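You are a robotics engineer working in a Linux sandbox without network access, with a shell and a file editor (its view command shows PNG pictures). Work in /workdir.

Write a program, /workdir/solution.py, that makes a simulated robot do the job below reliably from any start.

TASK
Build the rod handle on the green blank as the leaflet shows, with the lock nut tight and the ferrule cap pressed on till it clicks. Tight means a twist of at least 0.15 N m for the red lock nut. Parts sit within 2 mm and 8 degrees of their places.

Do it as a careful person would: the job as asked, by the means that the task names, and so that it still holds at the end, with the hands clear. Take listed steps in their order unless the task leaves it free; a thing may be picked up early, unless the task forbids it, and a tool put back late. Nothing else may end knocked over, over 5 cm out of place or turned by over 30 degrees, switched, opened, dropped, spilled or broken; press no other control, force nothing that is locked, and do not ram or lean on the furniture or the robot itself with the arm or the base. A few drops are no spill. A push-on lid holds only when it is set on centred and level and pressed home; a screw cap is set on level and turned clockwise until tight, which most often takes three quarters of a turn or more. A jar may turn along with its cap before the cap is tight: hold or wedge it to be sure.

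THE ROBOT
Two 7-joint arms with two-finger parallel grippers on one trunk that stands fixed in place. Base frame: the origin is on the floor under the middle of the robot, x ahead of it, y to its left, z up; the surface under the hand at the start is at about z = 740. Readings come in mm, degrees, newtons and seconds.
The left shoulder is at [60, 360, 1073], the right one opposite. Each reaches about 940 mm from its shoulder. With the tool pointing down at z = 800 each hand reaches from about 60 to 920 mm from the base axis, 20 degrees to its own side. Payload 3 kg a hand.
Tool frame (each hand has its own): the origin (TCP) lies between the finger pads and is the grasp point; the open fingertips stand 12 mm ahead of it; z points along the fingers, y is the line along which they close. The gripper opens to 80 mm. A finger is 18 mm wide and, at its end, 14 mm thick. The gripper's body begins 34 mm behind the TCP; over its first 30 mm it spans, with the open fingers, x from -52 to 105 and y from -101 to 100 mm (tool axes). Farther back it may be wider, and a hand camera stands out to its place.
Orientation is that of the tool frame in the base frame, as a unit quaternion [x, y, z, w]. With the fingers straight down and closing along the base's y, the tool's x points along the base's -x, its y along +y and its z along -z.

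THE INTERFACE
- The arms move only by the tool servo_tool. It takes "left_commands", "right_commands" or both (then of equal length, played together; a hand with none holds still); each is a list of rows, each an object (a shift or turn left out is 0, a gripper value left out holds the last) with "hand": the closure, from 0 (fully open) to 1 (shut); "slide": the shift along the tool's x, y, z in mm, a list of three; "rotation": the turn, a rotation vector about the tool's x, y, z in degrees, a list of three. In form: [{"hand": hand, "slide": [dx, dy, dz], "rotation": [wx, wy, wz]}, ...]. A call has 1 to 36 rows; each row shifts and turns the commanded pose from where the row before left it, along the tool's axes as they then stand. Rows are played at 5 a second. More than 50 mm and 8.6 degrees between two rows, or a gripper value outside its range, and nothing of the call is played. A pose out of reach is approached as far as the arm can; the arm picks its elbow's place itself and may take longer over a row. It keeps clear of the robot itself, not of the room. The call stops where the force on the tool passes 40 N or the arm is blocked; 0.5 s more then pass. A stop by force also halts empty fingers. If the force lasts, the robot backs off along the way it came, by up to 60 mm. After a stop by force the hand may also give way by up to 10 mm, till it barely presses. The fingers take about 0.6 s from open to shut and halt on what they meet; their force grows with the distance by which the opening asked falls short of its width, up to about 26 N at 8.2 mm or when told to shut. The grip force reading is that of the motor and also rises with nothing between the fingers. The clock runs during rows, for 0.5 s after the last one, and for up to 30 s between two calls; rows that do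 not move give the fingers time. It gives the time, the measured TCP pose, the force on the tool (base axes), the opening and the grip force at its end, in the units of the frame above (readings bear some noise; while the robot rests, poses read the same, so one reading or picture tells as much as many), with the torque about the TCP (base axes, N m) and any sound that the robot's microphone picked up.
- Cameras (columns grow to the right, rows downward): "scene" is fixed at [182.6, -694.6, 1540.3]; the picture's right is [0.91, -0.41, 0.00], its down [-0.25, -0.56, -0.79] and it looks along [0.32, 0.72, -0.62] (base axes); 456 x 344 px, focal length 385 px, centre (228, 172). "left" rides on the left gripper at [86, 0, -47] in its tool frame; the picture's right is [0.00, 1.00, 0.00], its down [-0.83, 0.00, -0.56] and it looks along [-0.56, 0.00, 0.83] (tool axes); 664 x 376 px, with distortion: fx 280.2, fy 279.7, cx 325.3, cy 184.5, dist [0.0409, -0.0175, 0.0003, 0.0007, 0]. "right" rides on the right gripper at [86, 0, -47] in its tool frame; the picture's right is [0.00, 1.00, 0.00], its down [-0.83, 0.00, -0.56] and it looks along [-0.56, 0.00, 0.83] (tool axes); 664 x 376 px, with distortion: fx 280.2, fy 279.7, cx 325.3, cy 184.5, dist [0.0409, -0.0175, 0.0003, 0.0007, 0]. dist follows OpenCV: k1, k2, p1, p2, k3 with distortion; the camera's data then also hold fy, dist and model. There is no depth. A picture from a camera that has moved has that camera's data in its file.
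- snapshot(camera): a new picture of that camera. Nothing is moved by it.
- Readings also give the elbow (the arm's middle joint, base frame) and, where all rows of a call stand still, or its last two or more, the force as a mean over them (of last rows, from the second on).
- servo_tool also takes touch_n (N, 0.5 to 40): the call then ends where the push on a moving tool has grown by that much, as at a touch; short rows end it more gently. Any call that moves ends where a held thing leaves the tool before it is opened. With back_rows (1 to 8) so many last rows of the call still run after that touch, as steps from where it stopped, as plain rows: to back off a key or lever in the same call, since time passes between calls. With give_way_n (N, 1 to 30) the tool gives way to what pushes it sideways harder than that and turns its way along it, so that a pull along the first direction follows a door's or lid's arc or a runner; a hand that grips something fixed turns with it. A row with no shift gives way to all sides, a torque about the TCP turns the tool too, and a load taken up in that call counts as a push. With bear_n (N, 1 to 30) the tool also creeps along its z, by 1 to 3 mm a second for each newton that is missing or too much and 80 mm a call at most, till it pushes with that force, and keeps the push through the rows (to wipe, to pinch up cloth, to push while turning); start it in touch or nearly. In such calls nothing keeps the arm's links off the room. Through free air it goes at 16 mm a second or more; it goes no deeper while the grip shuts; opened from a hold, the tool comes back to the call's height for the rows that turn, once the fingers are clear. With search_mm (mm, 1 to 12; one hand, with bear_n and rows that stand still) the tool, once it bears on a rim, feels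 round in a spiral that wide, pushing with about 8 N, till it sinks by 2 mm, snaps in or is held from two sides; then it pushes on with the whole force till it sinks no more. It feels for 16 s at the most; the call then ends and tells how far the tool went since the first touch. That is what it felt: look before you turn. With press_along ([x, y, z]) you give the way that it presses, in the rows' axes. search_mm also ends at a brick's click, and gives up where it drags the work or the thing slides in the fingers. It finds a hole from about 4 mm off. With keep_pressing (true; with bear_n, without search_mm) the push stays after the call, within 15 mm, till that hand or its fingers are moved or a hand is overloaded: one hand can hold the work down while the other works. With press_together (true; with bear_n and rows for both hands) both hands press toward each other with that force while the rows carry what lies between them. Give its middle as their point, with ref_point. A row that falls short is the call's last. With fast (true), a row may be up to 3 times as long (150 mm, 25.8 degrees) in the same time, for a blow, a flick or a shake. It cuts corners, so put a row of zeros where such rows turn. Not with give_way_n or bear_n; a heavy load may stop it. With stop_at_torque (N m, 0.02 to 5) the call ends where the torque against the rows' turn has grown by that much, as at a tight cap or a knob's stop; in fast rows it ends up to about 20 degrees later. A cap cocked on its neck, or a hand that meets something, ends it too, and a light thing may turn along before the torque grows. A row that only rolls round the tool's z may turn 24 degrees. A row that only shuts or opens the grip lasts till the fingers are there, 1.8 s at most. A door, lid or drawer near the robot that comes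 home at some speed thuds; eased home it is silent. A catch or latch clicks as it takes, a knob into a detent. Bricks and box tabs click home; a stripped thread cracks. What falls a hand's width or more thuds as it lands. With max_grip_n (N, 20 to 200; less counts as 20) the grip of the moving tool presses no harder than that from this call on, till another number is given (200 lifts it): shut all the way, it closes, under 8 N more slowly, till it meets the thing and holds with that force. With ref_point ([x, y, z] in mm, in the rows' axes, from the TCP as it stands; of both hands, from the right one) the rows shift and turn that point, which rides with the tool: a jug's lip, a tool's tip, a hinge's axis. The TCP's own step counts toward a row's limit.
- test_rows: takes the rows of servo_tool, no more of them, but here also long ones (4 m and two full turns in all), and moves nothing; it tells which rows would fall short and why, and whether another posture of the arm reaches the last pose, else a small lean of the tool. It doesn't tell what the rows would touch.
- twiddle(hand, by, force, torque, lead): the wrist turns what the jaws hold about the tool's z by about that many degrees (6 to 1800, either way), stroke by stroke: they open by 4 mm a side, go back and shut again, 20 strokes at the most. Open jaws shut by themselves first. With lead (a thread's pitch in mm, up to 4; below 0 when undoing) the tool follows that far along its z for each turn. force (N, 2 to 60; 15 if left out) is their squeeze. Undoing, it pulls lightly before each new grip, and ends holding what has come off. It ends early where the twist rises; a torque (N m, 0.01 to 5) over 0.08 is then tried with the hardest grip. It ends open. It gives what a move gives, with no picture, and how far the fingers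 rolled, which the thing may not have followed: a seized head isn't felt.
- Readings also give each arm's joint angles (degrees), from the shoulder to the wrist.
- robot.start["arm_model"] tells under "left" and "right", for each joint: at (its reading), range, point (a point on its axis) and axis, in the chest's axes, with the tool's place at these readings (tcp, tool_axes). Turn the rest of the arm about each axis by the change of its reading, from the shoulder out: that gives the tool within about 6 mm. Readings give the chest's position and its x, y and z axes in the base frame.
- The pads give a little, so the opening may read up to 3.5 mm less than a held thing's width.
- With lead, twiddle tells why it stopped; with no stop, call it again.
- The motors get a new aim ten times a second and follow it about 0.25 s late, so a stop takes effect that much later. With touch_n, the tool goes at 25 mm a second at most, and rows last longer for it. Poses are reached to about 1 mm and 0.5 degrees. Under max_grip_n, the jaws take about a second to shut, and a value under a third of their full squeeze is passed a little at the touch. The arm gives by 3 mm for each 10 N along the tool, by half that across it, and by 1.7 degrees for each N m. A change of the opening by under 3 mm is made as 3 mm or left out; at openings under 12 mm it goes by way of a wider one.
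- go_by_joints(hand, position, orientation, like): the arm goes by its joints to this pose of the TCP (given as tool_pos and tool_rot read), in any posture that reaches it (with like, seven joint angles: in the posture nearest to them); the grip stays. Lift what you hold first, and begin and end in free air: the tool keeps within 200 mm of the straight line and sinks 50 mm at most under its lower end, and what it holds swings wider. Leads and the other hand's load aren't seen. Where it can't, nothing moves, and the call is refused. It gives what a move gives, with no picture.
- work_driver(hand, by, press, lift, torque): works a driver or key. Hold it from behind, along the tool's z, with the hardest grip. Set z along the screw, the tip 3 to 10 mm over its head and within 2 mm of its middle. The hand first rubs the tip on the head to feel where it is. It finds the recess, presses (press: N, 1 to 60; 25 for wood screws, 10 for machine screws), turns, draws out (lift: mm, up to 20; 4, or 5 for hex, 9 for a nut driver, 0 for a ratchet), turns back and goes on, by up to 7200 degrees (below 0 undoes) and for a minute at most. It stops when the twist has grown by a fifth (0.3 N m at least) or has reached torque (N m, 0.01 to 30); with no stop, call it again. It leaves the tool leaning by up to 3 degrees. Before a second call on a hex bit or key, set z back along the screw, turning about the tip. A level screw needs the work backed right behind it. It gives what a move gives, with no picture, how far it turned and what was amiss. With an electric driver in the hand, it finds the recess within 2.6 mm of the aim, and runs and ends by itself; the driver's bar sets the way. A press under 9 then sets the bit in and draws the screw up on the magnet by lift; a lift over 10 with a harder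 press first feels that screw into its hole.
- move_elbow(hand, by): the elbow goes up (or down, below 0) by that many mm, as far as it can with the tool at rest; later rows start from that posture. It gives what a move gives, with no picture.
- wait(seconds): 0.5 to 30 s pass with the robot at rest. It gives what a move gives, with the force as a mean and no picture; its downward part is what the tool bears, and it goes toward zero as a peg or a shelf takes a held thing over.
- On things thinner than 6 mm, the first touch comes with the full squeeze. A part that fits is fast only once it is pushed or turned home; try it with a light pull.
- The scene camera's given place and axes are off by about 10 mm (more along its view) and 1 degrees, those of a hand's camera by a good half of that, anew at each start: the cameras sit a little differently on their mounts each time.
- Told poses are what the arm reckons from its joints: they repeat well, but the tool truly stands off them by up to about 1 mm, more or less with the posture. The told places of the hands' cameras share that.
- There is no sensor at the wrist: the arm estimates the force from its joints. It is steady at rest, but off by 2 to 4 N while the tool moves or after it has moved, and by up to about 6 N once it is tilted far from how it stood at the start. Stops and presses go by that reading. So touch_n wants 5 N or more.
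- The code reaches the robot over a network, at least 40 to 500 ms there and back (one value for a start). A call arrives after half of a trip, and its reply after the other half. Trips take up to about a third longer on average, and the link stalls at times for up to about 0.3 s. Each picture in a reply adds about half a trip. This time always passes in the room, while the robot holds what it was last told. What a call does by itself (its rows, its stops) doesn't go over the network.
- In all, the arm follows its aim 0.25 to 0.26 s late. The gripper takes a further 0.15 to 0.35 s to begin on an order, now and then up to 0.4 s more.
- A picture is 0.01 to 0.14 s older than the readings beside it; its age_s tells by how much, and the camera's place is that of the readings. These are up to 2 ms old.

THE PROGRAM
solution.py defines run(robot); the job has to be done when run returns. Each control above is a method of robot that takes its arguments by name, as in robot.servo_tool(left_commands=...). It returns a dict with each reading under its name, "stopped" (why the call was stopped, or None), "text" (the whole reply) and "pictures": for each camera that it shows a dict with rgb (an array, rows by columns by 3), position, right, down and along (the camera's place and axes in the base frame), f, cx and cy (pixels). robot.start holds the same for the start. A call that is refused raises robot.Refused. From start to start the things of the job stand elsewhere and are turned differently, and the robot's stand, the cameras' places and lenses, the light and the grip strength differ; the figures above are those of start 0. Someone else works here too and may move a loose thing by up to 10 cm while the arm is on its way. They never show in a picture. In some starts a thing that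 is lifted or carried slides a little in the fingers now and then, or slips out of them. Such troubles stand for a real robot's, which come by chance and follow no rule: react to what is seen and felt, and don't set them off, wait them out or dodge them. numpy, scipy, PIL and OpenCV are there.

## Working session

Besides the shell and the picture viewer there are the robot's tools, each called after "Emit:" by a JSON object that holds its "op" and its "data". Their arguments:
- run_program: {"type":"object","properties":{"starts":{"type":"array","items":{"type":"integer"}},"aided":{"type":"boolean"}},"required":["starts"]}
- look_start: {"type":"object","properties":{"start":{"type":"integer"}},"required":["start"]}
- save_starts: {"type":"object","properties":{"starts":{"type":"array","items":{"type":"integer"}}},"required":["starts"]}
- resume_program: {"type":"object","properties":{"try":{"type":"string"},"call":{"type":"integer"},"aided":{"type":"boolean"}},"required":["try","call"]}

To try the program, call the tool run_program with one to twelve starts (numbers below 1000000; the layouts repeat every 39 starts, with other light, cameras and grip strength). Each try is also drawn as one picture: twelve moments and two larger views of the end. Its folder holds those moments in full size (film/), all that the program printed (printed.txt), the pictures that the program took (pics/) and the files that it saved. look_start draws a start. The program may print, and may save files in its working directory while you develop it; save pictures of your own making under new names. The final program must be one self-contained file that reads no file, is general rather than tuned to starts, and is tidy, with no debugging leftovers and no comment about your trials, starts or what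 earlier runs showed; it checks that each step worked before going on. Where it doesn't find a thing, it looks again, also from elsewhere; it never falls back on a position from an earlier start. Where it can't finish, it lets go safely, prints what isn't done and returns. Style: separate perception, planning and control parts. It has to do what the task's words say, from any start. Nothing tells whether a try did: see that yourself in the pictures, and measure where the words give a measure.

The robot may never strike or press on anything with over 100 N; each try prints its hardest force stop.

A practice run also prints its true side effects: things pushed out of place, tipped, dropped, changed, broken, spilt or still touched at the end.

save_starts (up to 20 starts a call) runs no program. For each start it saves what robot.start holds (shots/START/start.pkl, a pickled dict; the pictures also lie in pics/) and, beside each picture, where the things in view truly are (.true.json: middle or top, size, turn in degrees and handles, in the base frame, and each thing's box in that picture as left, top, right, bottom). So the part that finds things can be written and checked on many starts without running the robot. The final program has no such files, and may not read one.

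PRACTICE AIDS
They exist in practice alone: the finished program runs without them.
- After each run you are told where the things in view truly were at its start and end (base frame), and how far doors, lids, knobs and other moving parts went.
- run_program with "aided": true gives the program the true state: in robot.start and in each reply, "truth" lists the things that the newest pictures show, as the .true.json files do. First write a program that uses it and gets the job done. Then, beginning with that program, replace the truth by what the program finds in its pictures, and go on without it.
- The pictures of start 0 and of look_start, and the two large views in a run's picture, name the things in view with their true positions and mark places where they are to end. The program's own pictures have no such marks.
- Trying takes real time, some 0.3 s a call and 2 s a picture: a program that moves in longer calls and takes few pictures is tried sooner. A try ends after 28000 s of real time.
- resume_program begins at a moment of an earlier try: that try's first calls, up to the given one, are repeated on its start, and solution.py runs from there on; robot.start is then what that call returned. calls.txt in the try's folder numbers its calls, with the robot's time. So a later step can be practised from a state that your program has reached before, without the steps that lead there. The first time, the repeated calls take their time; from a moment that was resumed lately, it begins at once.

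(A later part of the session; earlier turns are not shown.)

```bash
cd /workdir && cat src/b_shapes.py src/e_parts.py
```

```text
# ======================================================================================
# The things of the job
# ======================================================================================

OUTLINE_SPACING = 1.6


@dataclass(frozen=True)
class Turned:
    """A turned shape: (height, radius) from its foot up, and the radius of its bore."""
    profile: tuple
    bore: float = 0.0
    blind: bool = False

    @property
    def height(self):
        return self.profile[-1][0]

    @property
    def radius(self):
        return max(r for _, r in self.profile)

    def radius_at(self, z):
        return np.interp(z, *zip(*self.profile))

    @cached_property
    def hull(self):
        """Points on the circles where the profile bends."""
        return np.vstack([circle(radius, z, 16) for z, radius in self.profile])

    @cached_property
    def reversible(self):
        """Whether it is the same either way up."""
        return not self.blind and all(abs(self.radius_at(self.height - z) - r) < 0.1 for z, r in self.profile)

    @cached_property
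    def lying_pitch(self):
        """The angle between its axis and the vertical when it lies on its side."""
        centred = self.hull - self.height / 2 * UP
        return max(np.arange(85, 100, 0.1), key=lambda pitch: (centred @ turn([0, pitch, 0])[2]).min())

    def hides(self, points, eye):
        """Which points the shape hides from the eye (all in the shape's own frame)."""
        steps = np.geomspace(0.8, 1.3 * max(self.height, 2 * self.radius), 24)
        path = points[:, None] + steps[:, None] * unit(eye - points)[:, None]
        r, z = np.hypot(path[..., 0], path[..., 1]), path[..., 2]
        hollow = 0.0 if self.blind else self.bore + 0.1
        return ((z > 0.05) & (z < self.height - 0.05) & (r >= hollow) & (r < self.radius_at(z) - 0.1)).any(axis=1)

    @cached_property
    def rims(self):
        """The points and directions of the circles where two faces meet, those faces' normals, and if it shows."""
        corners = np.array([(0.0, self.bore), *self.profile, (self.height, 0.0 if self.blind else self.bore)])
        after = unit(np.roll(corners, -1, axis=0) - corners)
        rims = []
        for (z, r), first, second in zip(corners, np.roll(after, 1, axis=0), after):
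            angle = np.linspace(0, 2 * np.pi, int(2 * np.pi * r / OUTLINE_SPACING), endpoint=False)[:, None]
            out = np.cos(angle) * [1, 0, 0] + np.sin(angle) * [0, 1, 0]
            beside_wider = ((np.linalg.norm(corners - (z, r), axis=1) < 1.7) & (corners[:, 1] > r)).any()
            shows = first @ second < 0.78 and not beside_wider
            rims.append((r * out + z * UP, np.cross(UP, out), first[0] * out - first[1] * UP,
                         second[0] * out - second[1] * UP, np.full(len(angle), shows)))
        return [np.concatenate(values) for values in zip(*rims)]

    def outline(self, eye):
        """Points and directions of the edges that are seen from the eye."""
        points, directions, first, second, shows = self.rims
        first, second = (((eye - points) * normals).sum(axis=1) > 0 for normals in (first, second))
        edge = (first != second) | (first & shows)
        points, directions = [points[edge]], [directions[edge]]
        away, bearing = np.hypot(eye[0], eye[1]), np.arctan2(eye[1], eye[0])
        for (z0, r0), (z1, r1) in zip(self.profile, self.profile[1:]):
            if z1 - z0 < 2.5:
                continue
            grazing = (r0 + (r1 - r0) / (z1 - z0) * (eye[2] - z0)) / max(away, 1e-6)
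            if abs(grazing) >= 1:
                continue
            seen_length = (z1 - z0) * away / np.hypot(away, eye[2] - z1)
            share = np.linspace(0, 1, int(seen_length / OUTLINE_SPACING) + 2)[1:-1, None]
            for angle in bearing + np.array([1, -1]) * np.arccos(grazing):
                low, high = (np.array([r * np.cos(angle), r * np.sin(angle), z]) for z, r in ((z0, r0), (z1, r1)))
                points.append(low + share * (high - low))
                directions.append(0 * share + unit(high - low))
        points, directions = np.vstack(points), np.vstack(directions)
        seen = ~self.hides(points, eye)
        return points[seen], directions[seen]


class Plate:
    """The square plate that carries the blank."""
    half, height = 54.8, 8.0

    def outline(self, eye, spacing=3.0):
        along = np.arange(5 - self.half, self.half - 4, spacing)[:, None]
        points, directions = [], []
        for out in np.array([[1.0, 0, 0], [0, 1, 0], [-1, 0, 0], [0, -1, 0]]):
            direction = np.cross(UP, out)
            z = 0.0 if eye @ out > self.half else self.height
            points.append(self.half * out + along * direction + z * UP)
            directions.append(0 * along + direction)
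        return np.vstack(points), np.vstack(directions)


@dataclass(frozen=True)
class BareBlank:
    """The blank from some height over the table up to its tip."""
    start: float

    def outline(self, eye):
        length = BLANK_HEIGHT - self.start
        rod = Turned(((0, BLANK_RADIUS), (length - 1.5, BLANK_RADIUS), (length, BLANK_RADIUS - 1.5)))
        points, directions = rod.outline(eye - self.start * UP)
        keep = points[:, 2] > 1
        return points[keep] + self.start * UP, directions[keep]


@dataclass(frozen=True)
class Threaded:
    """A part on the blank, where its bore is filled and some of it is hidden."""
    shape: Turned

    def shows(self, points, eye):
        if self.shape.blind:
            return np.ones(len(points), bool)
        filling = Turned(((0, self.shape.bore), (self.shape.height + 50, self.shape.bore)))
        return (np.hypot(points[:, 0], points[:, 1]) > self.shape.bore + 0.5) & ~filling.hides(points, eye)

    def outline(self, eye):
        points, directions = self.shape.outline(eye)
        shows = self.shows(points, eye)
        return points[shows], directions[shows]


@dataclass(frozen=True)
class Pads:
    """The dark finger pads' front and back edges on the camera's side, in the tool's frame."""
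    opening: float

    def outline(self, eye=None):
        front = np.c_[np.full(14, 8.8), np.linspace(2, 7.5, 14), np.full(14, 9.0)]
        back = np.c_[np.full(18, 8.8), np.full(18, 9.45), np.linspace(-6, 6, 18)]
        points = np.vstack([front, back]) + [0, self.opening / 2, 0]
        directions = np.repeat([[0, 1.0, 0], [0, 0, -1.0]], [14, 18], axis=0)
        return np.vstack([points, points * [1, -1, 1]]), np.vstack([directions, directions * [1, 1, -1]])


PLATE = Plate()
BLANK_HEIGHT, BLANK_RADIUS, CHUCK_HEIGHT = 271.0, 5.85, 26.0


@dataclass(frozen=True)
class Kind:
    """A kind of part.

    tone and leeway: the colour of its top against the table's wood (see tones) and how much that varies;
    hold: the height of the grip over its foot; rise: how much it adds to the handle.
    """
    name: str
    shape: Turned
    tone: tuple
    leeway: tuple
    hold: float
    rise: float
    shiny: bool = False


def ring(radius, height, bevel, bore=6.3):
    return Turned(((0, radius - bevel), (bevel, radius), (height - bevel, radius), (height, radius - bevel)), bore)


BUTT = Kind("rubber butt ring", Turned(((0, 16), (3, 17), (15, 17), (18, 16)), 6.4),
            (-0.63, -0.21, -0.32), (0.3, 0.1, 0.13), hold=16, rise=18)
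PALE = Kind("pale cork ring", ring(16, 12.7, 0.3), (0.23, -0.03, 0.07), (0.17, 0.07, 0.12), hold=14.5, rise=12.7)
DARK = Kind("dark cork ring", PALE.shape, (-0.63, 0.11, -0.06), (0.3, 0.1, 0.12), hold=14.5, rise=12.7)
TRIM = Kind("gold trim ring", ring(15, 8, 0.8), (0, 0.04, 0.54), (0.45, 0.12, 0.2), hold=14.5, rise=8, shiny=True)
SEAT = Kind("reel seat", Turned(((0, 13), (0.5, 13.5), (14.5, 13.5), (16, 12), (16.01, 10.8), (42, 10.8), (42.01, 9.5),
                                 (73, 9.5), (74, 8.7)), 6.3),
            (-0.5, -0.15, -0.25), (0.45, 0.12, 0.15), hold=60, rise=42, shiny=True)
HOOD = Kind("sliding hood", ring(13.5, 13, 1.0, bore=10.0), (0.3, -0.19, -0.27), (0.45, 0.1, 0.15),
            hold=14.5, rise=13, shiny=True)
NUT = Kind("red lock nut", ring(14, 13, 0.7, bore=10.0), (-0.6, 0.85, -0.05), (0.6, 0.35, 0.22), hold=14.5, rise=19)
GRIP = Kind("tapered fore grip", Turned(((0, 12.8), (2, 14.5), (32.5, 11), (34, 10)), 6.3),
            (-0.64, -0.17, -0.28), (0.3, 0.11, 0.14), hold=22, rise=34)
CHECK = Kind("winding check", Turned(((0, 10.4), (0.6, 11), (5.5, 11), (9, 7.7)), 6.3),
             (-0.2, 0.07, 0.45), (0.5, 0.13, 0.24), hold=14.5, rise=9)
CAP = Kind("yellow ferrule cap", Turned(((0, 9), (0.5, 9.4), (15, 9.4), (18, 7.5)), 6.1, blind=True),
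           (0.08, -0.04, 0.96), (0.35, 0.1, 0.25), hold=17, rise=0)
LEAFLET_ORDER = (BUTT, PALE, DARK, PALE, PALE, DARK, PALE, TRIM, SEAT, HOOD, NUT, GRIP, CHECK, CAP)
KINDS = tuple(dict.fromkeys(LEAFLET_ORDER))
NUT_TRAVEL, CAP_DEPTH = 6.0, 11.0  # how far the loose nut rests over its seat, and how deep the loose cap sits
# ======================================================================================
# Perception: the loose parts
# ======================================================================================

FAINT_SCORE, SURE_SCORE = 0.3, 0.38
UPRIGHT, LYING, UPSIDE_DOWN = 0, 90, 180


@dataclass(eq=False)
class Part:
    """A loose part: the pose of its foot, with z along its axis, and how well the pictures bear it out."""
    kind: Kind
    pose: Pose
    score: float = 0.0

    @property
    def middle(self):
        return self.pose.apply(self.kind.shape.height / 2 * UP)

    @property
    def attitude(self):
        return (UPSIDE_DOWN, LYING, UPRIGHT)[round(1 + self.pose.R[2, 2])]

    def reversed(self):
        """The part in the same place with its ends changed over."""
        return replace(self, pose=self.pose.times(Pose(self.kind.shape.height * UP, turn([180, 0, 0]))))

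    def directed_like(self, other):
        """The part with its axis the same way as the other's, where its shape leaves that open."""
        opposed = self.pose.R[:, 2] @ other.pose.R[:, 2] < -0.5
        return self.reversed() if opposed and self.kind.shape.reversible else self


def likeness(kind, tone):
    """From 0 to 1, how much tones look like the kind's top."""
    match = np.exp(-0.5 * (((tone - np.float32(kind.tone)) / np.float32(kind.leeway)) ** 2).sum(axis=-1))
    return np.maximum(match, 0.8 * np.clip((tone[..., 0] - 0.35) / 0.15, 0, 1)) if kind.shiny else match


def darkness(tone):
    return np.clip((-tone[..., 0] - 0.2) / 0.7, 0, 1)


def woodness(tone):
    """From 0 to 1, how much tones look like wood, lit or in shade."""
    return np.exp(-0.5 * ((tone[..., 1:] / (0.09, 0.14)) ** 2).sum(axis=-1)) * np.clip((tone[..., 0] + 1.1) / 0.5, 0, 1)


def top_radii(shape):
    """The radii between which a part's top shows its own colour."""
    outer, inner = shape.profile[-1][1], 0.0 if shape.blind else shape.bore
    return inner + 0.3 * (outer - inner), inner + 0.75 * (outer - inner)


def likely_places(view, kinds):
    """Where the view shows a ring of some kind's colour and size, with a dark hole if it has one."""
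    maps = {height: table_map(view, height) for height in {round(kind.shape.height) for kind in kinds}}
    for kind in kinds:
        tone, seen = maps[round(kind.shape.height)]
        like, (inner, outer), rim = likeness(kind, tone) * seen, top_radii(kind.shape), kind.shape.radius
        score = ring_mean(like, inner - 0.8, outer + 0.8) * ring_mean(woodness(tone) * seen, rim + 4, rim + 12)
        if not kind.shape.blind:
            score *= ring_mean(darkness(tone), 0, 3)
        rows, columns = np.nonzero((score == cv2.dilate(score, np.ones((13, 13)))) & (score > 0.04))
        for i in np.argsort(-score[rows, columns])[:LEAFLET_ORDER.count(kind) + 3]:
            yield kind, standing(*map_place(rows[i], columns[i]), TABLE_Z)


def colour_score(view, kind, pose):
    """From 0 to 1, how well the colours at and around a standing part agree with its kind."""
    shape = kind.shape
    top = np.vstack([circle(radius, shape.height) for radius in top_radii(shape)])
    score = np.sqrt(np.mean(likeness(kind, view.tones_at(pose.apply(top)))))
    if not shape.blind:
        score *= 0.2 + 0.8 * np.max(darkness(view.tones_at(pose.apply(circle(0.5 * shape.bore, shape.height, 8)))))
    around = np.vstack([circle(r + 4.5, z) for z, r in (shape.profile[0], shape.profile[-1])])
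    eye = pose.local(view.pose.p)
    grown = Turned(tuple((z, r + 3) for z, r in shape.profile))
    around = around[~grown.hides(around, eye) & ~grown.hides(around, 2 * around - eye)]
    return score * (0.3 + 0.7 * np.mean(woodness(view.tones_at(pose.apply(around))))) if len(around) else score


def shows_part(view, kind, pose):
    points = pose.apply(np.vstack([circle(r, z, 8) for z, r in (kind.shape.profile[0], kind.shape.profile[-1])]))
    return view.sample(view.project(points), view.uncovered).mean() > 0.8


def measure_part(views, kind, pose, reaches=(2.5, 1.5)):
    """A standing part near the pose, fitted to the views that show it, and scored by the best two."""
    views = [view for view in views if shows_part(view, kind, pose)]
    if not views:
        return Part(kind, pose, 0.0)
    shift, support = fit_outlines([(view, kind.shape) for view in views],
                                  lambda n, view, _: view.pose.inverse().times(pose.shifted([n[0], n[1], 0])),
                                  [3, 3], reaches)
    pose = pose.shifted([*shift, 0])
    scores = sorted(np.sqrt(share) * colour_score(view, kind, pose) for view, share in zip(views, support))
    return Part(kind, pose, float(np.mean(scores[-2:])))


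def find_standing(views, kinds):
    """The standing parts that the views show, likeliest first; of two at one place only the likelier."""
    tried = []
    for view in views:
        for kind, pose in likely_places(view, kinds):
            if not any(part.kind is kind and part.pose.distance(pose)[0] < 4 for part in tried):
                tried.append(measure_part(views, kind, pose))
    parts = []
    for part in sorted(tried, key=lambda part: -part.score):
        if part.score > FAINT_SCORE and not any(explains(better, part, views) for better in parts):
            parts.append(part)
    return parts


def explains(better, part, views):
    """Whether a part may be no more than another reading of a better one."""
    if np.linalg.norm(part.pose.p - better.pose.p) < part.kind.shape.radius + better.kind.shape.radius - 4:
        return True
    tops = np.array([thing.pose.apply(thing.kind.shape.height * UP) for thing in (better, part)])
    in_line = any(shows_part(view, part.kind, part.pose) and np.linalg.norm(np.subtract(*view.project(tops))) < 7
                  for view in views)
    return in_line and part.score < 0.75 * better.score


def cover_fixture(view, foot, built):
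    """Keeps the blank, and what is built on it up to that height, out of the search for parts."""
    for radius, low, high in ((24, 8, CHUCK_HEIGHT), (18, CHUCK_HEIGHT, built), (7.5, built, BLANK_HEIGHT)):
        for z0, z1 in zip(np.linspace(low, high, 5), np.linspace(low, high, 5)[1:]):
            view.cover(foot.apply(np.vstack([circle(radius, z, 12) for z in (z0, z1)])))


def find_backdrop(views, foot):
    """The map's cells at and behind the foot of whatever stands pale and wide at the back: leaflets and the wall."""
    pale, wood = np.zeros((2, len(MAP_X), len(MAP_Y)), bool)
    for view in views:
        tone, seen = table_map(view, 0.0)
        pale |= seen & (paleness(tone) > 0.3)
        wood |= seen & (woodness(tone) > 0.5)
    standing_there = (pale & ~wood & (MAP_X[:, None] > foot.p[0] + 70)).astype(np.uint8)
    standing_there = cv2.morphologyEx(standing_there, cv2.MORPH_OPEN, np.ones((2, 27), np.uint8))
    return np.maximum.accumulate(cv2.dilate(standing_there, np.ones((3, 5), np.uint8)), axis=0) > 0
```

```bash
cd /workdir && cat src/n_bench.py src/o_job.py
```

```text
# ======================================================================================
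# Control: both arms at the bench, and looking it over
# ======================================================================================

Station = namedtuple("Station", "x y z yaw tilt opening")
Station.__doc__ = "Where the left hand takes a picture of the table; the right hand mirrors it."
SURVEYS = ((Station(470, 190, 1075, 0, 22, 80), Station(720, 190, 1075, 0, 22, 20)),
           (Station(430, 380, 1100, 20, 15, 20), Station(690, 400, 1075, -15, 25, 80)),
           (Station(520, 140, 1130, -30, 10, 20), Station(740, 150, 1075, 25, 10, 80)),
           (Station(400, 620, 1100, 10, 25, 20), Station(660, 640, 1100, 20, 15, 80)))
PLATE_SCORE, CALIBRATION_SUPPORT = 0.3, 0.35
PARKED_MARGIN = 70.0


def all_views(survey):
    return sum(survey.values(), [])


class Bench:
    """The two arms and what is known of the things before them."""

    def __init__(self, robot):
        self.arms = [Arm(robot, side) for side in ("left", "right")]
        for arm in self.arms:
            centres, radii = self.other(arm).chain.balls(self.other(arm).parked_joints)
            arm.neighbour = Balls(centres, radii + PARKED_MARGIN)
        self.room, self.first_surveys = None, []
        self.feet = {}  # the blank's foot as each arm finds it

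    def other(self, arm):
        return self.arms[arm is self.arms[0]]

    def park(self):
        for arm in sorted(self.arms, key=lambda arm: not arm.way_out):
            arm.park()

    def withdraw(self):
        """Lets go of whatever the hands have hold of at their work, and parks them."""
        for arm in self.arms:
            if arm.way_out and arm.width < arm.work_opening - 3:
                arm.open_to(arm.work_opening)
        self.park()

    def listen_anew(self):
        for arm in self.arms:
            arm.heard = ""

    def has_heard(self, sound):
        """Whether that sound has come since the listening began anew."""
        return any(sound in arm.heard for arm in self.arms)

    def enter(self, routes, opening=None, beside=None):
        """Goes down the first of the routes that can be gone.

        The other arm is parked for it, unless it is at work: then beside holds its balls.
        """
        for route in islice((route for route in routes if swing_is_clear(route, self.room, beside)), 12):
            arm, top = route.arm, (route.descent[0], route.joints)
            arm.leave()
            if not beside:
                self.other(arm).park()
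            there = swing_is_clear(route, self.room, beside, arm.joints) and arm.go_by_joints(*top)
            if not there:
                arm.park()
            with self.room.trying(route):
                if there or arm.go_by_joints(*top):
                    arm.descend(route, route.opening if opening is None else opening)
                    return route
            note("route failed", arm.joints, route.joints)
        raise Mishap("no arm found a way to its work")

    def inspect(self, height):
        """Views of the blank from one side after another, each with the place on the blank at that height."""
        routes = plan_inspection(self.arms, self.room)
        for _ in range(3):
            if routes:
                route = self.enter(routes)
                yield route.arm.look(), self.feet[route.arm].shifted(height * UP)
                routes = [other for other in routes if other.work[0].distance(route.work[0])[1] > 50]

    def survey(self, stations):
        """Views of the table from both hands, arm by arm."""
        self.park()
        views = {arm: [] for arm in self.arms}
        for x, y, z, yaw, tilt, opening in stations:
            goals = [Pose(np.array([x, arm.sign * y, z], float), tool_axes(arm.sign * yaw, tilt)) for arm in self.arms]
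            move_together(self.arms, [arm.chain.within_reach(goal) for arm, goal in zip(self.arms, goals)], opening)
            for arm in self.arms:
                views[arm].append(arm.look())
        move_together(self.arms, [arm.parked for arm in self.arms], FULL_OPENING)
        self.park()
        return views

    def calibrate(self, arm, views, plate):
        """Looks down on the blank from three sides and fits the camera's mount and the blank's foot; True if so."""
        over = arm.chain.within_reach(Pose(plate.p * [1, 1, 0] + (TABLE_Z + BLANK_HEIGHT + 40) * UP, FINGERS_DOWN)).p
        poses = [Pose(over, tool_axes(arm.chain.bearing(over) + yaw)) for yaw in (-70, 0, 70)]
        arm.way_out = [poses[-1].toward(arm.parked, 0.2).shifted(25 * UP)]
        arm.move(poses[0].shifted(30 * UP))
        close_views = []
        for pose in poses:
            arm.move(pose, rest=4)
            close_views.append(arm.look())
        arm.park()
        arm.mount, self.feet[arm], support = calibrate(views + close_views, plate)
        note(arm.side, (arm.mount.p - arm.told_mount.p), self.feet[arm].p, np.round(100 * support.mean(axis=0)))
        return support.mean(axis=0).min() > CALIBRATION_SUPPORT

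    def set_up(self):
        """Looks the table over from all places, and finds the blank, the cameras' true places and the backdrop."""
        self.first_surveys = [self.survey(stations) for stations in SURVEYS]
        for views in self.first_surveys[:3]:
            plate, score = max(map(find_plate, all_views(views)), key=lambda found: found[1])
            note("plate", score)
            if score > PLATE_SCORE and all([self.calibrate(arm, views[arm], plate) for arm in self.arms]):
                left, right = (self.feet[arm] for arm in self.arms)
                if left.distance(right)[0] < 4:
                    foot = left.toward(right, 0.5)
                    self.room = Room(foot, find_backdrop(all_views(views), foot))
                    return self.take_stock(LEAFLET_ORDER, self.first_surveys)
            for arm in self.arms:
                arm.mount = arm.told_mount
        raise Mishap("the blank was not found")

    def take_stock(self, wanted, surveys=None):
        """Goes through more and more surveys, new ones unless they are given, until all the wanted parts are found."""
        room, views, first_views = self.room, [], []
        for survey, first in zip(surveys or map(self.survey, SURVEYS), self.first_surveys):
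            for arm in self.arms:
                for view in survey[arm] + first[arm]:
                    view.set_mount(arm.mount)
                    cover_fixture(view, room.foot, room.built)
            views, first_views = views + all_views(survey), first_views + all_views(first)
            region = changed_places(views, first_views) & (room.backdrop > 0)
            room.parts = find_parts(views, wanted, room.foot, region, room.absent)
            note("parts", len(room.parts), "of", len(wanted), [kind.name for kind in lacking(wanted, room.parts)], [(p.kind.name, p.attitude, p.middle, round(p.score, 2)) for p in room.parts if p.attitude or p.score < 0.45])
            if not lacking(wanted, room.parts):
                return
# ======================================================================================
# Control: taking a part and bringing it to the blank
# ======================================================================================

GRIP_FORCE = 22.0
HOVER = 10.0
AIMS = ((0, 0, 3), (0, 0, 5), (1.5, 0, 5), (-1.5, 0, 5), (0, 1.5, 7), (0, -1.5, 7))  # off the tip, and how wide to feel
MOVES_PER_PART, MOST_REPEATS = 14, 4


@dataclass
class Hold:
    """A part in an arm's fingers: its pose in the tool's frame, and the opening that it took."""
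    arm: Arm
    kind: Kind
    pose: Pose
    width: float

    @property
    def lost(self):
        return self.arm.width < self.width - 6

    def check(self):
        if self.lost:
            raise Mishap(f"the {self.kind.name} slipped out of the fingers")


def fits_width(width, expected):
    return max(expected - 8, 3) < width < expected + 2


def rest_alike(part, other):
    """Whether two fits of one part have its axis the same way."""
    return part.pose.R[:, 2] @ other.pose.R[:, 2] > np.cos(np.radians(10))


class Threader:
    """Brings the loose parts on to the blank."""

    def __init__(self, bench):
        self.bench, self.arms = bench, bench.arms
        self.hold = None
        self.handled = set()  # the kinds that may no longer stand as they were laid out

    @property
    def room(self):
        return self.bench.room

    def look_closely(self, arm, part):
        """The part as the hand over it sees it."""
        as_laid_out = part.attitude == UPRIGHT and part.kind not in self.handled
        seen = measure_closely(arm.look(), part, self.room.foot, doubt=1.5 if as_laid_out else 1.05)
        note("   seen", seen.attitude, seen.middle - part.middle, "%.2f" % seen.score)
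        if seen.score < CLOSE_SCORE:
            self.room.absent.append(part)
            raise Mishap(f"the {part.kind.name} was no longer there")
        return seen

    def close_on(self, route, part, seen):
        """Lowers the fingers round the part where it was seen, with another look just over it, and shuts them."""
        arm, kind = route.arm, part.kind
        over, grip = (pose.shifted(seen.middle - part.middle) for pose in route.work)
        arm.way_out.insert(0, over)
        top = seen.pose.apply(kind.shape.hull)[:, 2].max()
        if not arm.move(over, step=10.0) or not arm.feel_to(grip.shifted((top + 24 - grip.p[2]) * UP)):
            raise Mishap(f"the hand met something over the {kind.name}")
        again, _ = fit_resting([arm.look()], seen)
        note("   again", again.pose.p - seen.pose.p, "%.2f" % again.score)
        if again.score < CLOSE_SCORE or np.linalg.norm(again.middle - seen.middle) > 3:
            raise Mishap(f"the {kind.name} was no longer there")
        self.handled.add(kind)
        if not arm.feel_to(grip):
            raise Mishap(f"the fingers met something on their way to the {kind.name}")
        arm.grip(GRIP_FORCE)
        note("   grip", arm.pose.p - grip.p, arm.width)
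        if not fits_width(arm.width, grip_width(part, grip.R)):
            raise Mishap(f"the fingers did not close on the {kind.name}")

    def pick_up(self, transfer):
        """Takes the transfer's part, and says so; one that rests in another way than was thought is noted and left."""
        part, route = transfer.part, self.bench.enter(transfer.routes)
        arm, kind = route.arm, part.kind
        note(kind.name, part.attitude, arm.side, "cost %.1f" % route.cost, "leeway %.0f" % route.leeway, yaw_tilt(route.work[-1].R))
        seen = self.look_closely(arm, part)
        self.room.parts.remove(part)
        if not rest_alike(seen, part):
            self.room.parts.append(seen)
            return False
        with self.room.trying(route):
            self.close_on(route, part, seen)
        self.hold = Hold(arm, kind, centred(arm.pose.inverse().times(seen.pose), kind), arm.width)
        arm.leave()
        self.hold.check()
        return True

    def let_go(self):
        hold, self.hold = self.hold, None
        hold.arm.open_to(hold.width + 12, rest=4)

    def set_down(self, *attitudes):
        """Sets the held part on a free spot, in the first of the attitudes that the arm can manage; returns it."""
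        hold, arm = self.hold, self.hold.arm
        plans = (plan_setting_down(arm, self.room, hold.kind, hold.pose, attitude) for attitude in attitudes)
        route = self.bench.enter(next(filter(None, plans), []), opening=0.0)
        hold.check()
        arm.feel_to(route.work[-1])
        note("   set down", attitudes, route.work[-1].p, yaw_tilt(route.work[-1].R), arm.pose.p - route.work[-1].p, arm.reply["stopped"])
        part = settled(Part(hold.kind, arm.pose.times(hold.pose), 1.0), self.room.foot)
        self.room.parts.append(part)
        self.let_go()
        arm.leave()
        return part

    def stands_on_its_head(self, part):
        """Whether a butt ring that has been handled is seen to stand with the lead-in of its bore on top."""
        if part.kind is BUTT and BUTT in self.handled:
            with suppress(Mishap):
                return shows_lead_in(self.bench.enter(plan_peering(self.arms, self.room, part)).arm.look(), part)
        return False

    def turn_over(self, part):
        """Lays a standing part on its side and then stands it on its other end."""
        for attitude in (LYING, UPSIDE_DOWN):
            transfer = easiest_transfer(self.arms, self.room, [part], attitude)
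            if not transfer or not self.pick_up(transfer):
                raise Mishap(f"the {part.kind.name} could not be turned over")
            part = self.set_down(attitude)

    def feel_on(self, start, depth, engaged, width):
        """Lowers the held part from over the tip, feeling for its bore where it touches, and says if it is on."""
        arm = self.hold.arm
        for _ in range(3):
            missing = arm.pose.p[2] - (start.p[2] - HOVER - depth)
            if missing < 2 or arm.feel_to(arm.aim.shifted(-missing * UP)):
                break
            self.hold.check()
            note("   touch at", arm.pose.p - start.p + HOVER * UP)
            arm.press_down(10, search_mm=width)
            note("   search", arm.pose.p - start.p + HOVER * UP, arm.reply["stopped"])
            if start.p[2] - HOVER - arm.pose.p[2] > engaged:
                break
        self.hold.check()
        return start.p[2] - HOVER - arm.pose.p[2] > engaged

    def thread(self):
        """Puts the held part over the blank's tip and lets it slide down."""
        hold, arm, kind = self.hold, self.hold.arm, self.hold.kind
        self.bench.enter(plan_threading(arm, self.room, kind, hold.pose), opening=0.0)
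        hold.check()
        view = arm.look()
        sag = measure_sag(view, kind, view.tool.times(hold.pose))
        tip = measure_tip(view, self.bench.feet[arm], max(self.room.built + 15, 150))
        note("   sag", sag, "tip", tip - self.bench.feet[arm].apply(BLANK_HEIGHT * UP))
        foot = arm.aim.times(hold.pose).p - sag * UP
        over = arm.aim.shifted(tip + HOVER * UP - foot)
        arm.way_out.insert(0, over)
        depth = thread_depth(self.room, kind, hold.pose)
        self.bench.listen_anew()
        for x, y, width in AIMS:
            arm.move(over.shifted((x, y, 0)), step=10.0, rest=4)
            hold.check()
            if self.feel_on(over, depth, CAP_DEPTH - 5 if kind.shape.blind else 18.0, width):
                arm.way_out.insert(0, Pose(np.r_[arm.aim.p[:2], over.p[2]], arm.aim.R))
                note("   down", arm.pose.p - over.p + HOVER * UP, arm.width)
                self.let_go()
                return
            arm.move(arm.aim.shifted((over.p[2] - arm.aim.p[2]) * UP), step=10.0, rest=4)
            arm.aim = arm.pose
        raise Mishap(f"the {kind.name} would not go on the blank")

    def ease_down(self, kind, lift):
        """Takes a part that hangs on the blank by its sides, and lowers it until it is free."""
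        height = self.room.resting_height(kind) + lift + kind.shape.height / 2
        route = self.bench.enter(plan_side_grips(self.arms, self.room, height))
        arm = route.arm
        if arm.feel_to(route.work[1]):
            arm.grip(GRIP_FORCE)
            arm.feel_to(route.work[1].shifted(-min(lift, 15) * UP))
            note("   ease", arm.width, arm.pose.p - route.work[1].p)
            arm.open_to(route.opening)

    def reverse_nut(self):
        """Lifts off a nut that has slid over its thread without taking, and puts it on with its other end first."""
        foot = self.room.foot.shifted(self.room.built * UP)
        route = self.bench.enter(plan_side_grips(self.arms, self.room, self.room.built + 12))
        arm = route.arm
        if not arm.feel_to(route.work[1]):
            raise Mishap("the hand met something on its way to the lock nut")
        arm.grip(GRIP_FORCE)
        held = centred(arm.pose.inverse().times(Part(NUT, foot).reversed().pose), NUT)
        clear = route.work[1].shifted(self.room.tip + TIP_GAP * UP - foot.p)
        if not fits_width(arm.width, 2 * NUT.shape.radius) or not arm.feel_to(clear):
            raise Mishap("the lock nut did not come off")
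        self.hold, arm.way_out = Hold(arm, NUT, held, arm.width), route.descent[:1]
        self.thread()

    def sits(self, kind):
        """Whether a part of that kind is at its place on the blank; one too high or too low is put right first."""
        for _ in range(4):
            looks = self.bench.inspect(self.room.resting_height(kind))
            lifts = (find_on_blank(view, kind, place) for view, place in looks)
            lift = next((lift for lift in lifts if lift is not None), None)
            note("   inspect", lift)
            if not lift:
                return lift is not None
            if lift > 0:
                self.ease_down(kind, lift)
            else:
                self.reverse_nut()
        raise Mishap(f"the {kind.name} is stuck on the blank")

    def advance(self, to_do):
        """Makes the next move toward having the first of the parts on the blank, and says whether it is there now."""
        kind = to_do[0]
        if kind in self.handled and kind in lacking(to_do, self.room.parts) and self.sits(kind):
            return True
        for _ in range(3):
            transfer = plan_transfer(self.arms, self.room, kind)
            if not transfer:
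                raise Mishap(f"no {kind.name} was found within reach")
            if transfer.attitude is None and self.stands_on_its_head(transfer.part):
                self.turn_over(transfer.part)
                return False
            if self.pick_up(transfer):
                if transfer.attitude is None:
                    self.thread()
                    return self.sits(kind)
                self.set_down(transfer.attitude)
                return False
        raise Mishap(f"the {kind.name} did not rest as it was seen to")

    def put_on(self, to_do):
        """Gets the first of the parts that are still to do on to the blank; after a mishap it looks and tries anew."""
        troubles = Counter()
        for _ in range(MOVES_PER_PART):
            try:
                if self.advance(to_do):
                    self.room.built += to_do[0].rise
                    return
            except Mishap as mishap:
                note("MISHAP", mishap)
                print(f"Putting on the {to_do[0].name}: {mishap}.")
                troubles[str(mishap)] += 1
                if troubles[str(mishap)] > MOST_REPEATS:
                    raise
                self.free_hands()
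            self.bench.take_stock(to_do)
        raise Mishap(f"the {to_do[0].name} could not be put on")

    def free_hands(self):
        """Sets down a part that is held, lets go of anything else, and parks the arms."""
        for _ in range(2):
            if self.hold:
                self.hold.arm.grip(GRIP_FORCE)
                if self.hold.lost:
                    self.hold = None
                else:
                    with suppress(Mishap):
                        self.set_down(UPRIGHT, LYING, UPSIDE_DOWN)
        if self.hold:
            raise Mishap(f"no place was found to set the {self.hold.kind.name} down")
        self.bench.withdraw()
```

```bash
cd /workdir && cat src/k_plans.py src/i_room.py src/f_held.py
```

```text
# ======================================================================================
# Planning: taking a part and bringing it to the blank or to a better place
# ======================================================================================

YAWS, FINE_YAWS = np.arange(0.0, 360.0, 15.0), np.arange(0.0, 360.0, 5.0)
TILTS = range(-40, 57, 4)
Search = namedtuple("Search", "yaws skews tilts swivels spare cost")
SEARCHES = (Search(YAWS, (0,), range(-24, 25, 8), SWIVELS, 14.0, 0.0),
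            Search(FINE_YAWS, (0,), TILTS, WIDE_SWIVELS, 14.0, 0.0),
            Search(FINE_YAWS, (0, -12, 12, -24, 24), TILTS, WIDE_SWIVELS, 7.0, 2.0))
EASY_COST = 6.0
LOOK_HEIGHT, TIP_GAP, THREAD_DEPTH = 60.0, 24.0, 25.0
PEERING = np.array([24.0, 0, -56])  # where the camera is from what it peers at, along the tool's axes
Transfer = namedtuple("Transfer", "part routes attitude")
Transfer.__doc__ = "A part, the routes to it, and how it is to be set down again (None: it goes on the blank)."


def finger_reach(tilt):
    """How far the fingertips reach below the TCP, with the gap that they keep from the table."""
    return 12 * np.cos(np.radians(tilt)) + 9 * np.sin(np.radians(abs(tilt))) + 2.4


def grip_width(part, R):
    """How wide a part is between the pads of a hand with these axes."""
    shape, hold = part.kind.shape, part.kind.hold
    if is_endwise(R.T @ part.pose.R[:, 2]):
        return shape.height
    if part.attitude == UPSIDE_DOWN:
        return 2 * shape.radius
    return 2 * float(shape.radius_at(np.linspace(hold - 12, hold + 9, 22)).max())


def grip_choices(part, search):
    """How far along a part it may be taken, at which yaws, how far off square and at what extra cost.

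    A lying part may be taken across its axis or by its ends.
    """
    hold, height, (x, y, _) = part.kind.hold, part.kind.shape.height, part.pose.R[:, 2]
    if part.attitude != LYING:
        return [(hold if part.attitude == UPRIGHT else height - hold, search.yaws, 0, 0.0)]
    heading = np.degrees(np.arctan2(y, x))
    return [(along, heading + square + skew + np.array([0, 180]), skew, cost + abs(skew) / 4) for skew in search.skews
            for along, square, cost in ((min(hold, height - 4), 0, 0.0), (height / 2, 90, 3.0))]


def plan_grips(arm, room, part, search):
    """Routes that end with the open fingers on both sides of a part, cheapest first."""
    shape, routes = part.kind.shape, []
    ground = part.pose.apply(shape.hull)[:, 2].min()
    for along, yaws, skew, extra in grip_choices(part, search):
        point, ways = part.pose.apply(along * UP), []
        for tilt in search.tilts:
            place = np.array([*point[:2], max(point[2], ground + finger_reach(tilt))])
            cost = search.cost + extra + abs(tilt) / 8 * (1.5 if shape.height < 10 else 0.8)
            grips = [Pose(place, tool_axes(yaw, tilt)) for yaw in yaws]
            ways += [Way([grip.shifted(LOOK_HEIGHT * UP), grip], cost) for grip in grips]
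        width = (grip_width(part, tool_axes(yaws[0])) + 18 * np.sin(np.radians(abs(skew)))) / np.cos(np.radians(skew))
        if width + search.spare <= FULL_OPENING:
            routes += plan_routes(arm, room, room.without(part).columns(), ways, width + search.spare,
                                  point[2] - ground, search.swivels, target=part.middle)
    return cheapest_first(routes)


def plan_peering(arms, room, part):
    """Routes to where a hand's camera looks into the bore of a standing part from close by, cheapest first."""
    top, routes = part.middle + part.kind.shape.height / 2 * UP, []
    for arm in arms:
        ways = [Way([Pose(top + R @ (PEERING - arm.mount.p) + 5 * UP, R)], abs(tilt - 6) / 4)
                for tilt in (6, -6) for R in (tool_axes(yaw, tilt) for yaw in YAWS)]
        routes += plan_routes(arm, room, room.columns(), ways, 30.0, target=top)
    return cheapest_first(routes)


def thread_depth(room, kind, held):
    """How far below the blank's tip the foot of a held part is taken before it is let go."""
    if kind.shape.blind:
        return CAP_DEPTH - 2
    return min(held.local(np.zeros(3))[2] + THREAD_DEPTH, BLANK_HEIGHT - room.built - 2)


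def plan_threading(arm, room, kind, held):
    """Routes that bring a held part upright over the blank's tip and down on to it, cheapest first."""
    overs = [standing(*room.tip + TIP_GAP * UP, yaw).times(held.inverse()) for yaw in YAWS]
    ways = [Way([over, over.shifted(-(TIP_GAP + thread_depth(room, kind, held)) * UP)]) for over in overs]
    return plan_routes(arm, room, room.columns(), ways, 2 * kind.shape.radius + 12, held.local(np.zeros(3))[2])


def free_spots(room, count=4):
    """Places with room all round and in easy reach of both arms, well apart from each other."""
    places = shift_grid(380, 20.0)
    places = places[np.abs(places[:, 0]) <= 100] + (460, 0, TABLE_Z)
    gaps = np.minimum(room.distance(places, room.columns()), 110) - np.abs(places[:, 1]) / 8
    spots = []
    for place in places[np.argsort(-gaps)]:
        if len(spots) < count and all(np.linalg.norm(place - spot) > 90 for spot in spots):
            spots.append(place)
    return spots


def plan_setting_down(arm, room, kind, held, attitude):
    """Routes that set a held part on a free spot of the table, upright or lying, cheapest first."""
    shape, spots, ways = kind.shape, free_spots(room), []
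    leeway = 0.4 * np.degrees(np.arctan2(shape.profile[0][1], shape.height / 2)) if attitude == UPRIGHT else 8.0
    for tilt in TILTS:
        part = Pose(np.zeros(3), tool_axes(0, tilt)).times(held)
        level = abs(part.R[2, 2]) if shape.reversible and attitude == UPRIGHT else part.R[2, 2]
        lean = np.degrees(np.arccos(np.clip(level, -1, 1)))
        if abs(lean - attitude) <= leeway:
            height = max(-part.apply(shape.hull)[:, 2].min(), finger_reach(tilt))
            for rank, spot in enumerate(spots):
                ends = [Pose(spot + height * UP, tool_axes(yaw, tilt)) for yaw in YAWS]
                ways += [Way([end.shifted(LOOK_HEIGHT * UP), end], abs(lean - attitude) / 3 + rank / 2) for end in ends]
    hang = np.linalg.norm(held.apply(shape.hull), axis=1).max()
    return plan_routes(arm, room, room.columns(), ways, 2 * shape.radius + 12, hang)


def plan_onward(arm, room, kind, held, attitude):
    if attitude is None:
        return plan_threading(arm, room, kind, held)
    return plan_setting_down(arm, room, kind, held, attitude)


def easiest_transfer(arms, room, parts, attitude):
    """The transfer of whichever of the parts is easiest to take and bring on, or None."""
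    choices, onward_costs = [], {}
    for search in SEARCHES:
        grips = [(route, part) for arm in arms for part in parts for route in plan_grips(arm, room, part, search)]
        best = min((cost for cost, _, _ in choices), default=np.inf)
        for route, part in sorted(grips, key=lambda grip: grip[0].cost):
            if route.cost < best and swing_is_clear(route, room):
                held = centred(route.work[-1].inverse().times(part.pose), part.kind)
                key = (route.arm, *np.round(held.R[:, 2], 2))
                if key not in onward_costs:
                    onward = plan_onward(route.arm, room.without(part), part.kind, held, attitude)
                    onward_costs[key] = next((way.cost for way in onward if swing_is_clear(way, room)), np.inf)
                choices.append((route.cost + onward_costs[key], route, part))
                best = min(best, choices[-1][0] + 2)
        if best < EASY_COST + 2:
            break
    choices = sorted((choice for choice in choices if choice[0] < np.inf), key=lambda choice: choice[0])
    if not choices:
        return None
    part = choices[0][2]
    return Transfer(part, [route for _, route, other in choices if other is part], attitude)


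def next_step(arms, room, parts):
    """The transfer that does most for one of the parts, or None.

    Best is straight to the blank; else it is stood up in a better place, or laid on its side as a step toward that.
    """
    upright = [part for part in parts if part.attitude == UPRIGHT]
    return (easiest_transfer(arms, room, upright, None) or easiest_transfer(arms, room, parts, UPRIGHT)
            or easiest_transfer(arms, room, [part for part in parts if part not in upright], LYING))


def plan_transfer(arms, room, kind):
    """What to move next so that a part of that kind gets on the blank: itself, or a part in its way; or None."""
    wanted = [part for part in room.parts if part.kind is kind]
    transfer = next_step(arms, room, wanted)
    if transfer:
        return transfer
    unhindered = next_step(arms, room.without(*room.parts), wanted)
    for route in unhindered.routes[:10] if unhindered else []:
        for other in room.without(unhindered.part).parts:
            if not plan_routes(route.arm, room, [column_round(other)], [Way(route.work)], route.opening,
                               swivels=WIDE_SWIVELS, target=unhindered.part.middle):
                transfer = easiest_transfer(arms, room, [other], min(other.attitude, LYING))
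                if transfer:
                    return transfer
    return None
# ======================================================================================
# Planning: what is in the way
# ======================================================================================

BACKDROP_LEAN, BACKDROP_HEIGHT = np.radians(30), 270.0
FINGER_MARGIN, HAND_MARGIN, LINK_MARGIN, ARM_MARGIN, SIGHT_MARGIN = 1.5, 3.0, 8.0, 20.0, 4.0
Column = namedtuple("Column", "place radius height")


def prism_distance(side, top):
    """The distance from an upright prism, given the distances from its side and from its top."""
    return np.where((side > 0) & (top > 0), np.hypot(side, top), np.maximum(side, top))


def column_round(part):
    hull = part.pose.apply(part.kind.shape.hull)
    return Column(part.middle, np.linalg.norm((hull - part.middle)[:, :2], axis=1).max(), hull[:, 2].max() - TABLE_Z)


class Room:
    """The blank's foot, the height built on it, the loose parts and the backdrop."""

    def __init__(self, foot, backdrop):
        self.foot, self.built, self.parts = foot, CHUCK_HEIGHT, []
        self.absent, self.failures = [], []  # the finds, and the ends of the routes, that came to nothing
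        self.backdrop = MAP_STEP * cv2.distanceTransform((~backdrop).astype(np.uint8), cv2.DIST_L2, 5)

    @property
    def tip(self):
        return self.foot.apply(BLANK_HEIGHT * UP)

    def without(self, *parts):
        room = copy(self)
        room.parts = [part for part in self.parts if part not in parts]
        return room

    @contextmanager
    def trying(self, route):
        """Keeps the route among the failures unless the work within goes through."""
        self.failures.append(route.work[-1])
        yield
        self.failures.pop()

    def resting_height(self, kind):
        """The height over the table at which the foot of the next part comes to rest on the blank."""
        return {CAP: BLANK_HEIGHT - CAP_DEPTH, NUT: self.built + NUT_TRAVEL}.get(kind, self.built)

    def columns(self):
        fixture = [(24.0, CHUCK_HEIGHT), (BUTT.shape.radius, min(self.built, 130)), (GRIP.shape.radius, self.built),
                   (BLANK_RADIUS, BLANK_HEIGHT)]
        return [Column(self.foot.p, *size) for size in fixture] + [column_round(part) for part in self.parts]

    def distance(self, points, columns):
        """How far points are from the plate, the backdrop and the columns."""
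        x, y, height = np.moveaxis((points - TABLE_Z * UP).astype(np.float32), -1, 0)
        outside = np.abs(self.foot.local(points)[..., :2]) - PLATE.half
        gap = prism_distance(prism_distance(outside[..., 0], outside[..., 1]), height - PLATE.height)
        row = np.clip((x - np.tan(BACKDROP_LEAN) * height - MAP_X[0]) / MAP_STEP + 0.5, 0, len(MAP_X) - 1).astype(int)
        column = np.clip((y - MAP_Y[0]) / MAP_STEP + 0.5, 0, len(MAP_Y) - 1).astype(int)
        before_backdrop = np.cos(BACKDROP_LEAN) * self.backdrop[row, column] - 2
        gap = np.minimum(gap, prism_distance(before_backdrop, height - BACKDROP_HEIGHT))
        for place, radius, top in columns:
            if height.min() < top + 100:
                gap = np.minimum(gap, prism_distance(np.hypot(x - place[0], y - place[1]) - radius, height - top))
        return gap

    def leeway(self, centres, radii, columns):
        """For each set of balls, how far it keeps from things; below 0 where it meets the table."""
        over_table = (centres[..., 2] - radii).min(axis=-1) - TABLE_Z
        gap = (self.distance(centres, columns) - radii).min(axis=-1)
        return np.where(over_table < 0, over_table, gap)

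    def hand_leeway(self, p, R, opening, columns):
        return np.minimum(self.leeway(carried(finger_points(opening), p, R), FINGER_MARGIN, columns),
                          self.leeway(carried(HAND_BALLS[:, :3], p, R), HAND_BALLS[:, 3] + HAND_MARGIN, columns))

    def sight_leeway(self, p, R, target, columns):
        """How far the hand camera's line of sight to the target keeps from things."""
        eye = carried(CAMERA[None], p, R)
        return self.leeway(eye + np.linspace(0.1, 0.75, 12)[:, None] * (target - eye), SIGHT_MARGIN, columns)

    def arm_leeway(self, chain, joints, other, columns):
        """How far the links keep from things, and the hand and links from the other arm's balls."""
        posture = chain.forward(joints)
        links = chain.link_balls(posture)
        centres = np.concatenate([carried(HAND_BALLS[:, :3], posture.p, posture.R), links.centres], axis=1)
        apart = cdist(centres.reshape(-1, 3), other.centres).reshape(len(centres), -1, len(other.radii)) - other.radii
        apart = (apart.min(axis=2) - np.r_[HAND_BALLS[:, 3], links.radii]).min(axis=1)
        return np.minimum(apart - ARM_MARGIN, self.leeway(links.centres, links.radii + LINK_MARGIN, columns))
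# ======================================================================================
# Perception: a part in the fingers, and the handle on the blank
# ======================================================================================

THREADED_SCORE = 0.54


def is_endwise(axis):
    """Whether a part whose axis lies so in the tool's frame has its ends toward the pads."""
    return abs(axis[1]) > 0.7


def centred(held, kind):
    """A part's pose in the tool's frame after the flat pads have closed on it and drawn it square between them."""
    axis = held.R[:, 2]
    middle = held.apply(kind.shape.height / 2 * UP) * [1, 0, 1]
    R = axes_along(unit(axis * ([0, 1, 0] if is_endwise(axis) else [1, 0, 1]))) @ axes_along(axis).T @ held.R
    return Pose(middle - kind.shape.height / 2 * R[:, 2], R)


def measure_sag(view, kind, pose):
    """How far a held part hangs below the pose that it should have, or 0 where the picture doesn't tell."""
    sags = np.arange(-2.0, 10.1, 0.5)
    scores = outline_scores(view, kind.shape, pose, -sags[:, None] * UP)
    return sags[scores.argmax()] if scores.max() > max(0.2, 1.2 * scores[sags == 0]) else 0.0


def measure_tip(view, foot, bare_from):
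    """The blank's tip as this view places it."""
    def place(numbers):
        return foot.shifted([numbers[0], numbers[1], 0])

    sightings = [(view, BareBlank(bare_from))]
    numbers, _ = fit_outlines(sightings, lambda n, *_: view.pose.inverse().times(place(n)), [0.7, 0.7])
    return place(numbers).apply(BLANK_HEIGHT * UP)


def threaded_score(view, kind, pose):
    """How well the view bears out a part on the blank at about that pose, by its outline and its colour."""
    shape = Threaded(kind.shape)
    shift, support = fit_outlines([(view, shape)], lambda n, *_: view.pose.inverse().times(pose.shifted(n)),
                                  [0.5, 0.5, 1.0], (2.5, 1.5))
    top = np.vstack([circle(radius, kind.shape.height) for radius in top_radii(kind.shape)])
    top = top[shape.shows(top, pose.local(view.pose.p))]
    colour = np.mean(likeness(kind, view.tones_at(pose.shifted(shift).apply(top))))
    return max(support[0] + 0.4 * colour, 0.75 * colour)


def nut_is_down(view, place):
    """Whether the lock nut shows at its place rather than where it rests when loose."""
    note("   nut", threaded_score(view, NUT, place), threaded_score(view, NUT, place.shifted(NUT_TRAVEL * UP)))
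    return threaded_score(view, NUT, place) > threaded_score(view, NUT, place.shifted(NUT_TRAVEL * UP))


def find_on_blank(view, kind, place):
    """How far over its place on the blank a part sits, level or cocked; None if the view doesn't show it."""
    lifts = (0.0, -NUT_TRAVEL) if kind is NUT else (0.0,)
    score, lift = max((threaded_score(view, kind, place.shifted(lift * UP)), lift) for lift in lifts)
    if score > THREADED_SCORE:
        return lift
    middle, trials = kind.shape.height / 2 * UP, []
    lifts = np.arange(5.0, TABLE_Z + BLANK_HEIGHT - place.p[2])
    for lean in (np.zeros(3), *circle(15, 0, 6)):
        pose = place.times(Pose(middle - turn(lean) @ middle, turn(lean)))
        lift = lifts[outline_scores(view, Threaded(kind.shape), pose, lifts[:, None] * UP).argmax()]
        trials.append((threaded_score(view, kind, pose.shifted(lift * UP)), lift))
    score, lift = max(trials)
    return lift if score > THREADED_SCORE + 0.1 else None
```

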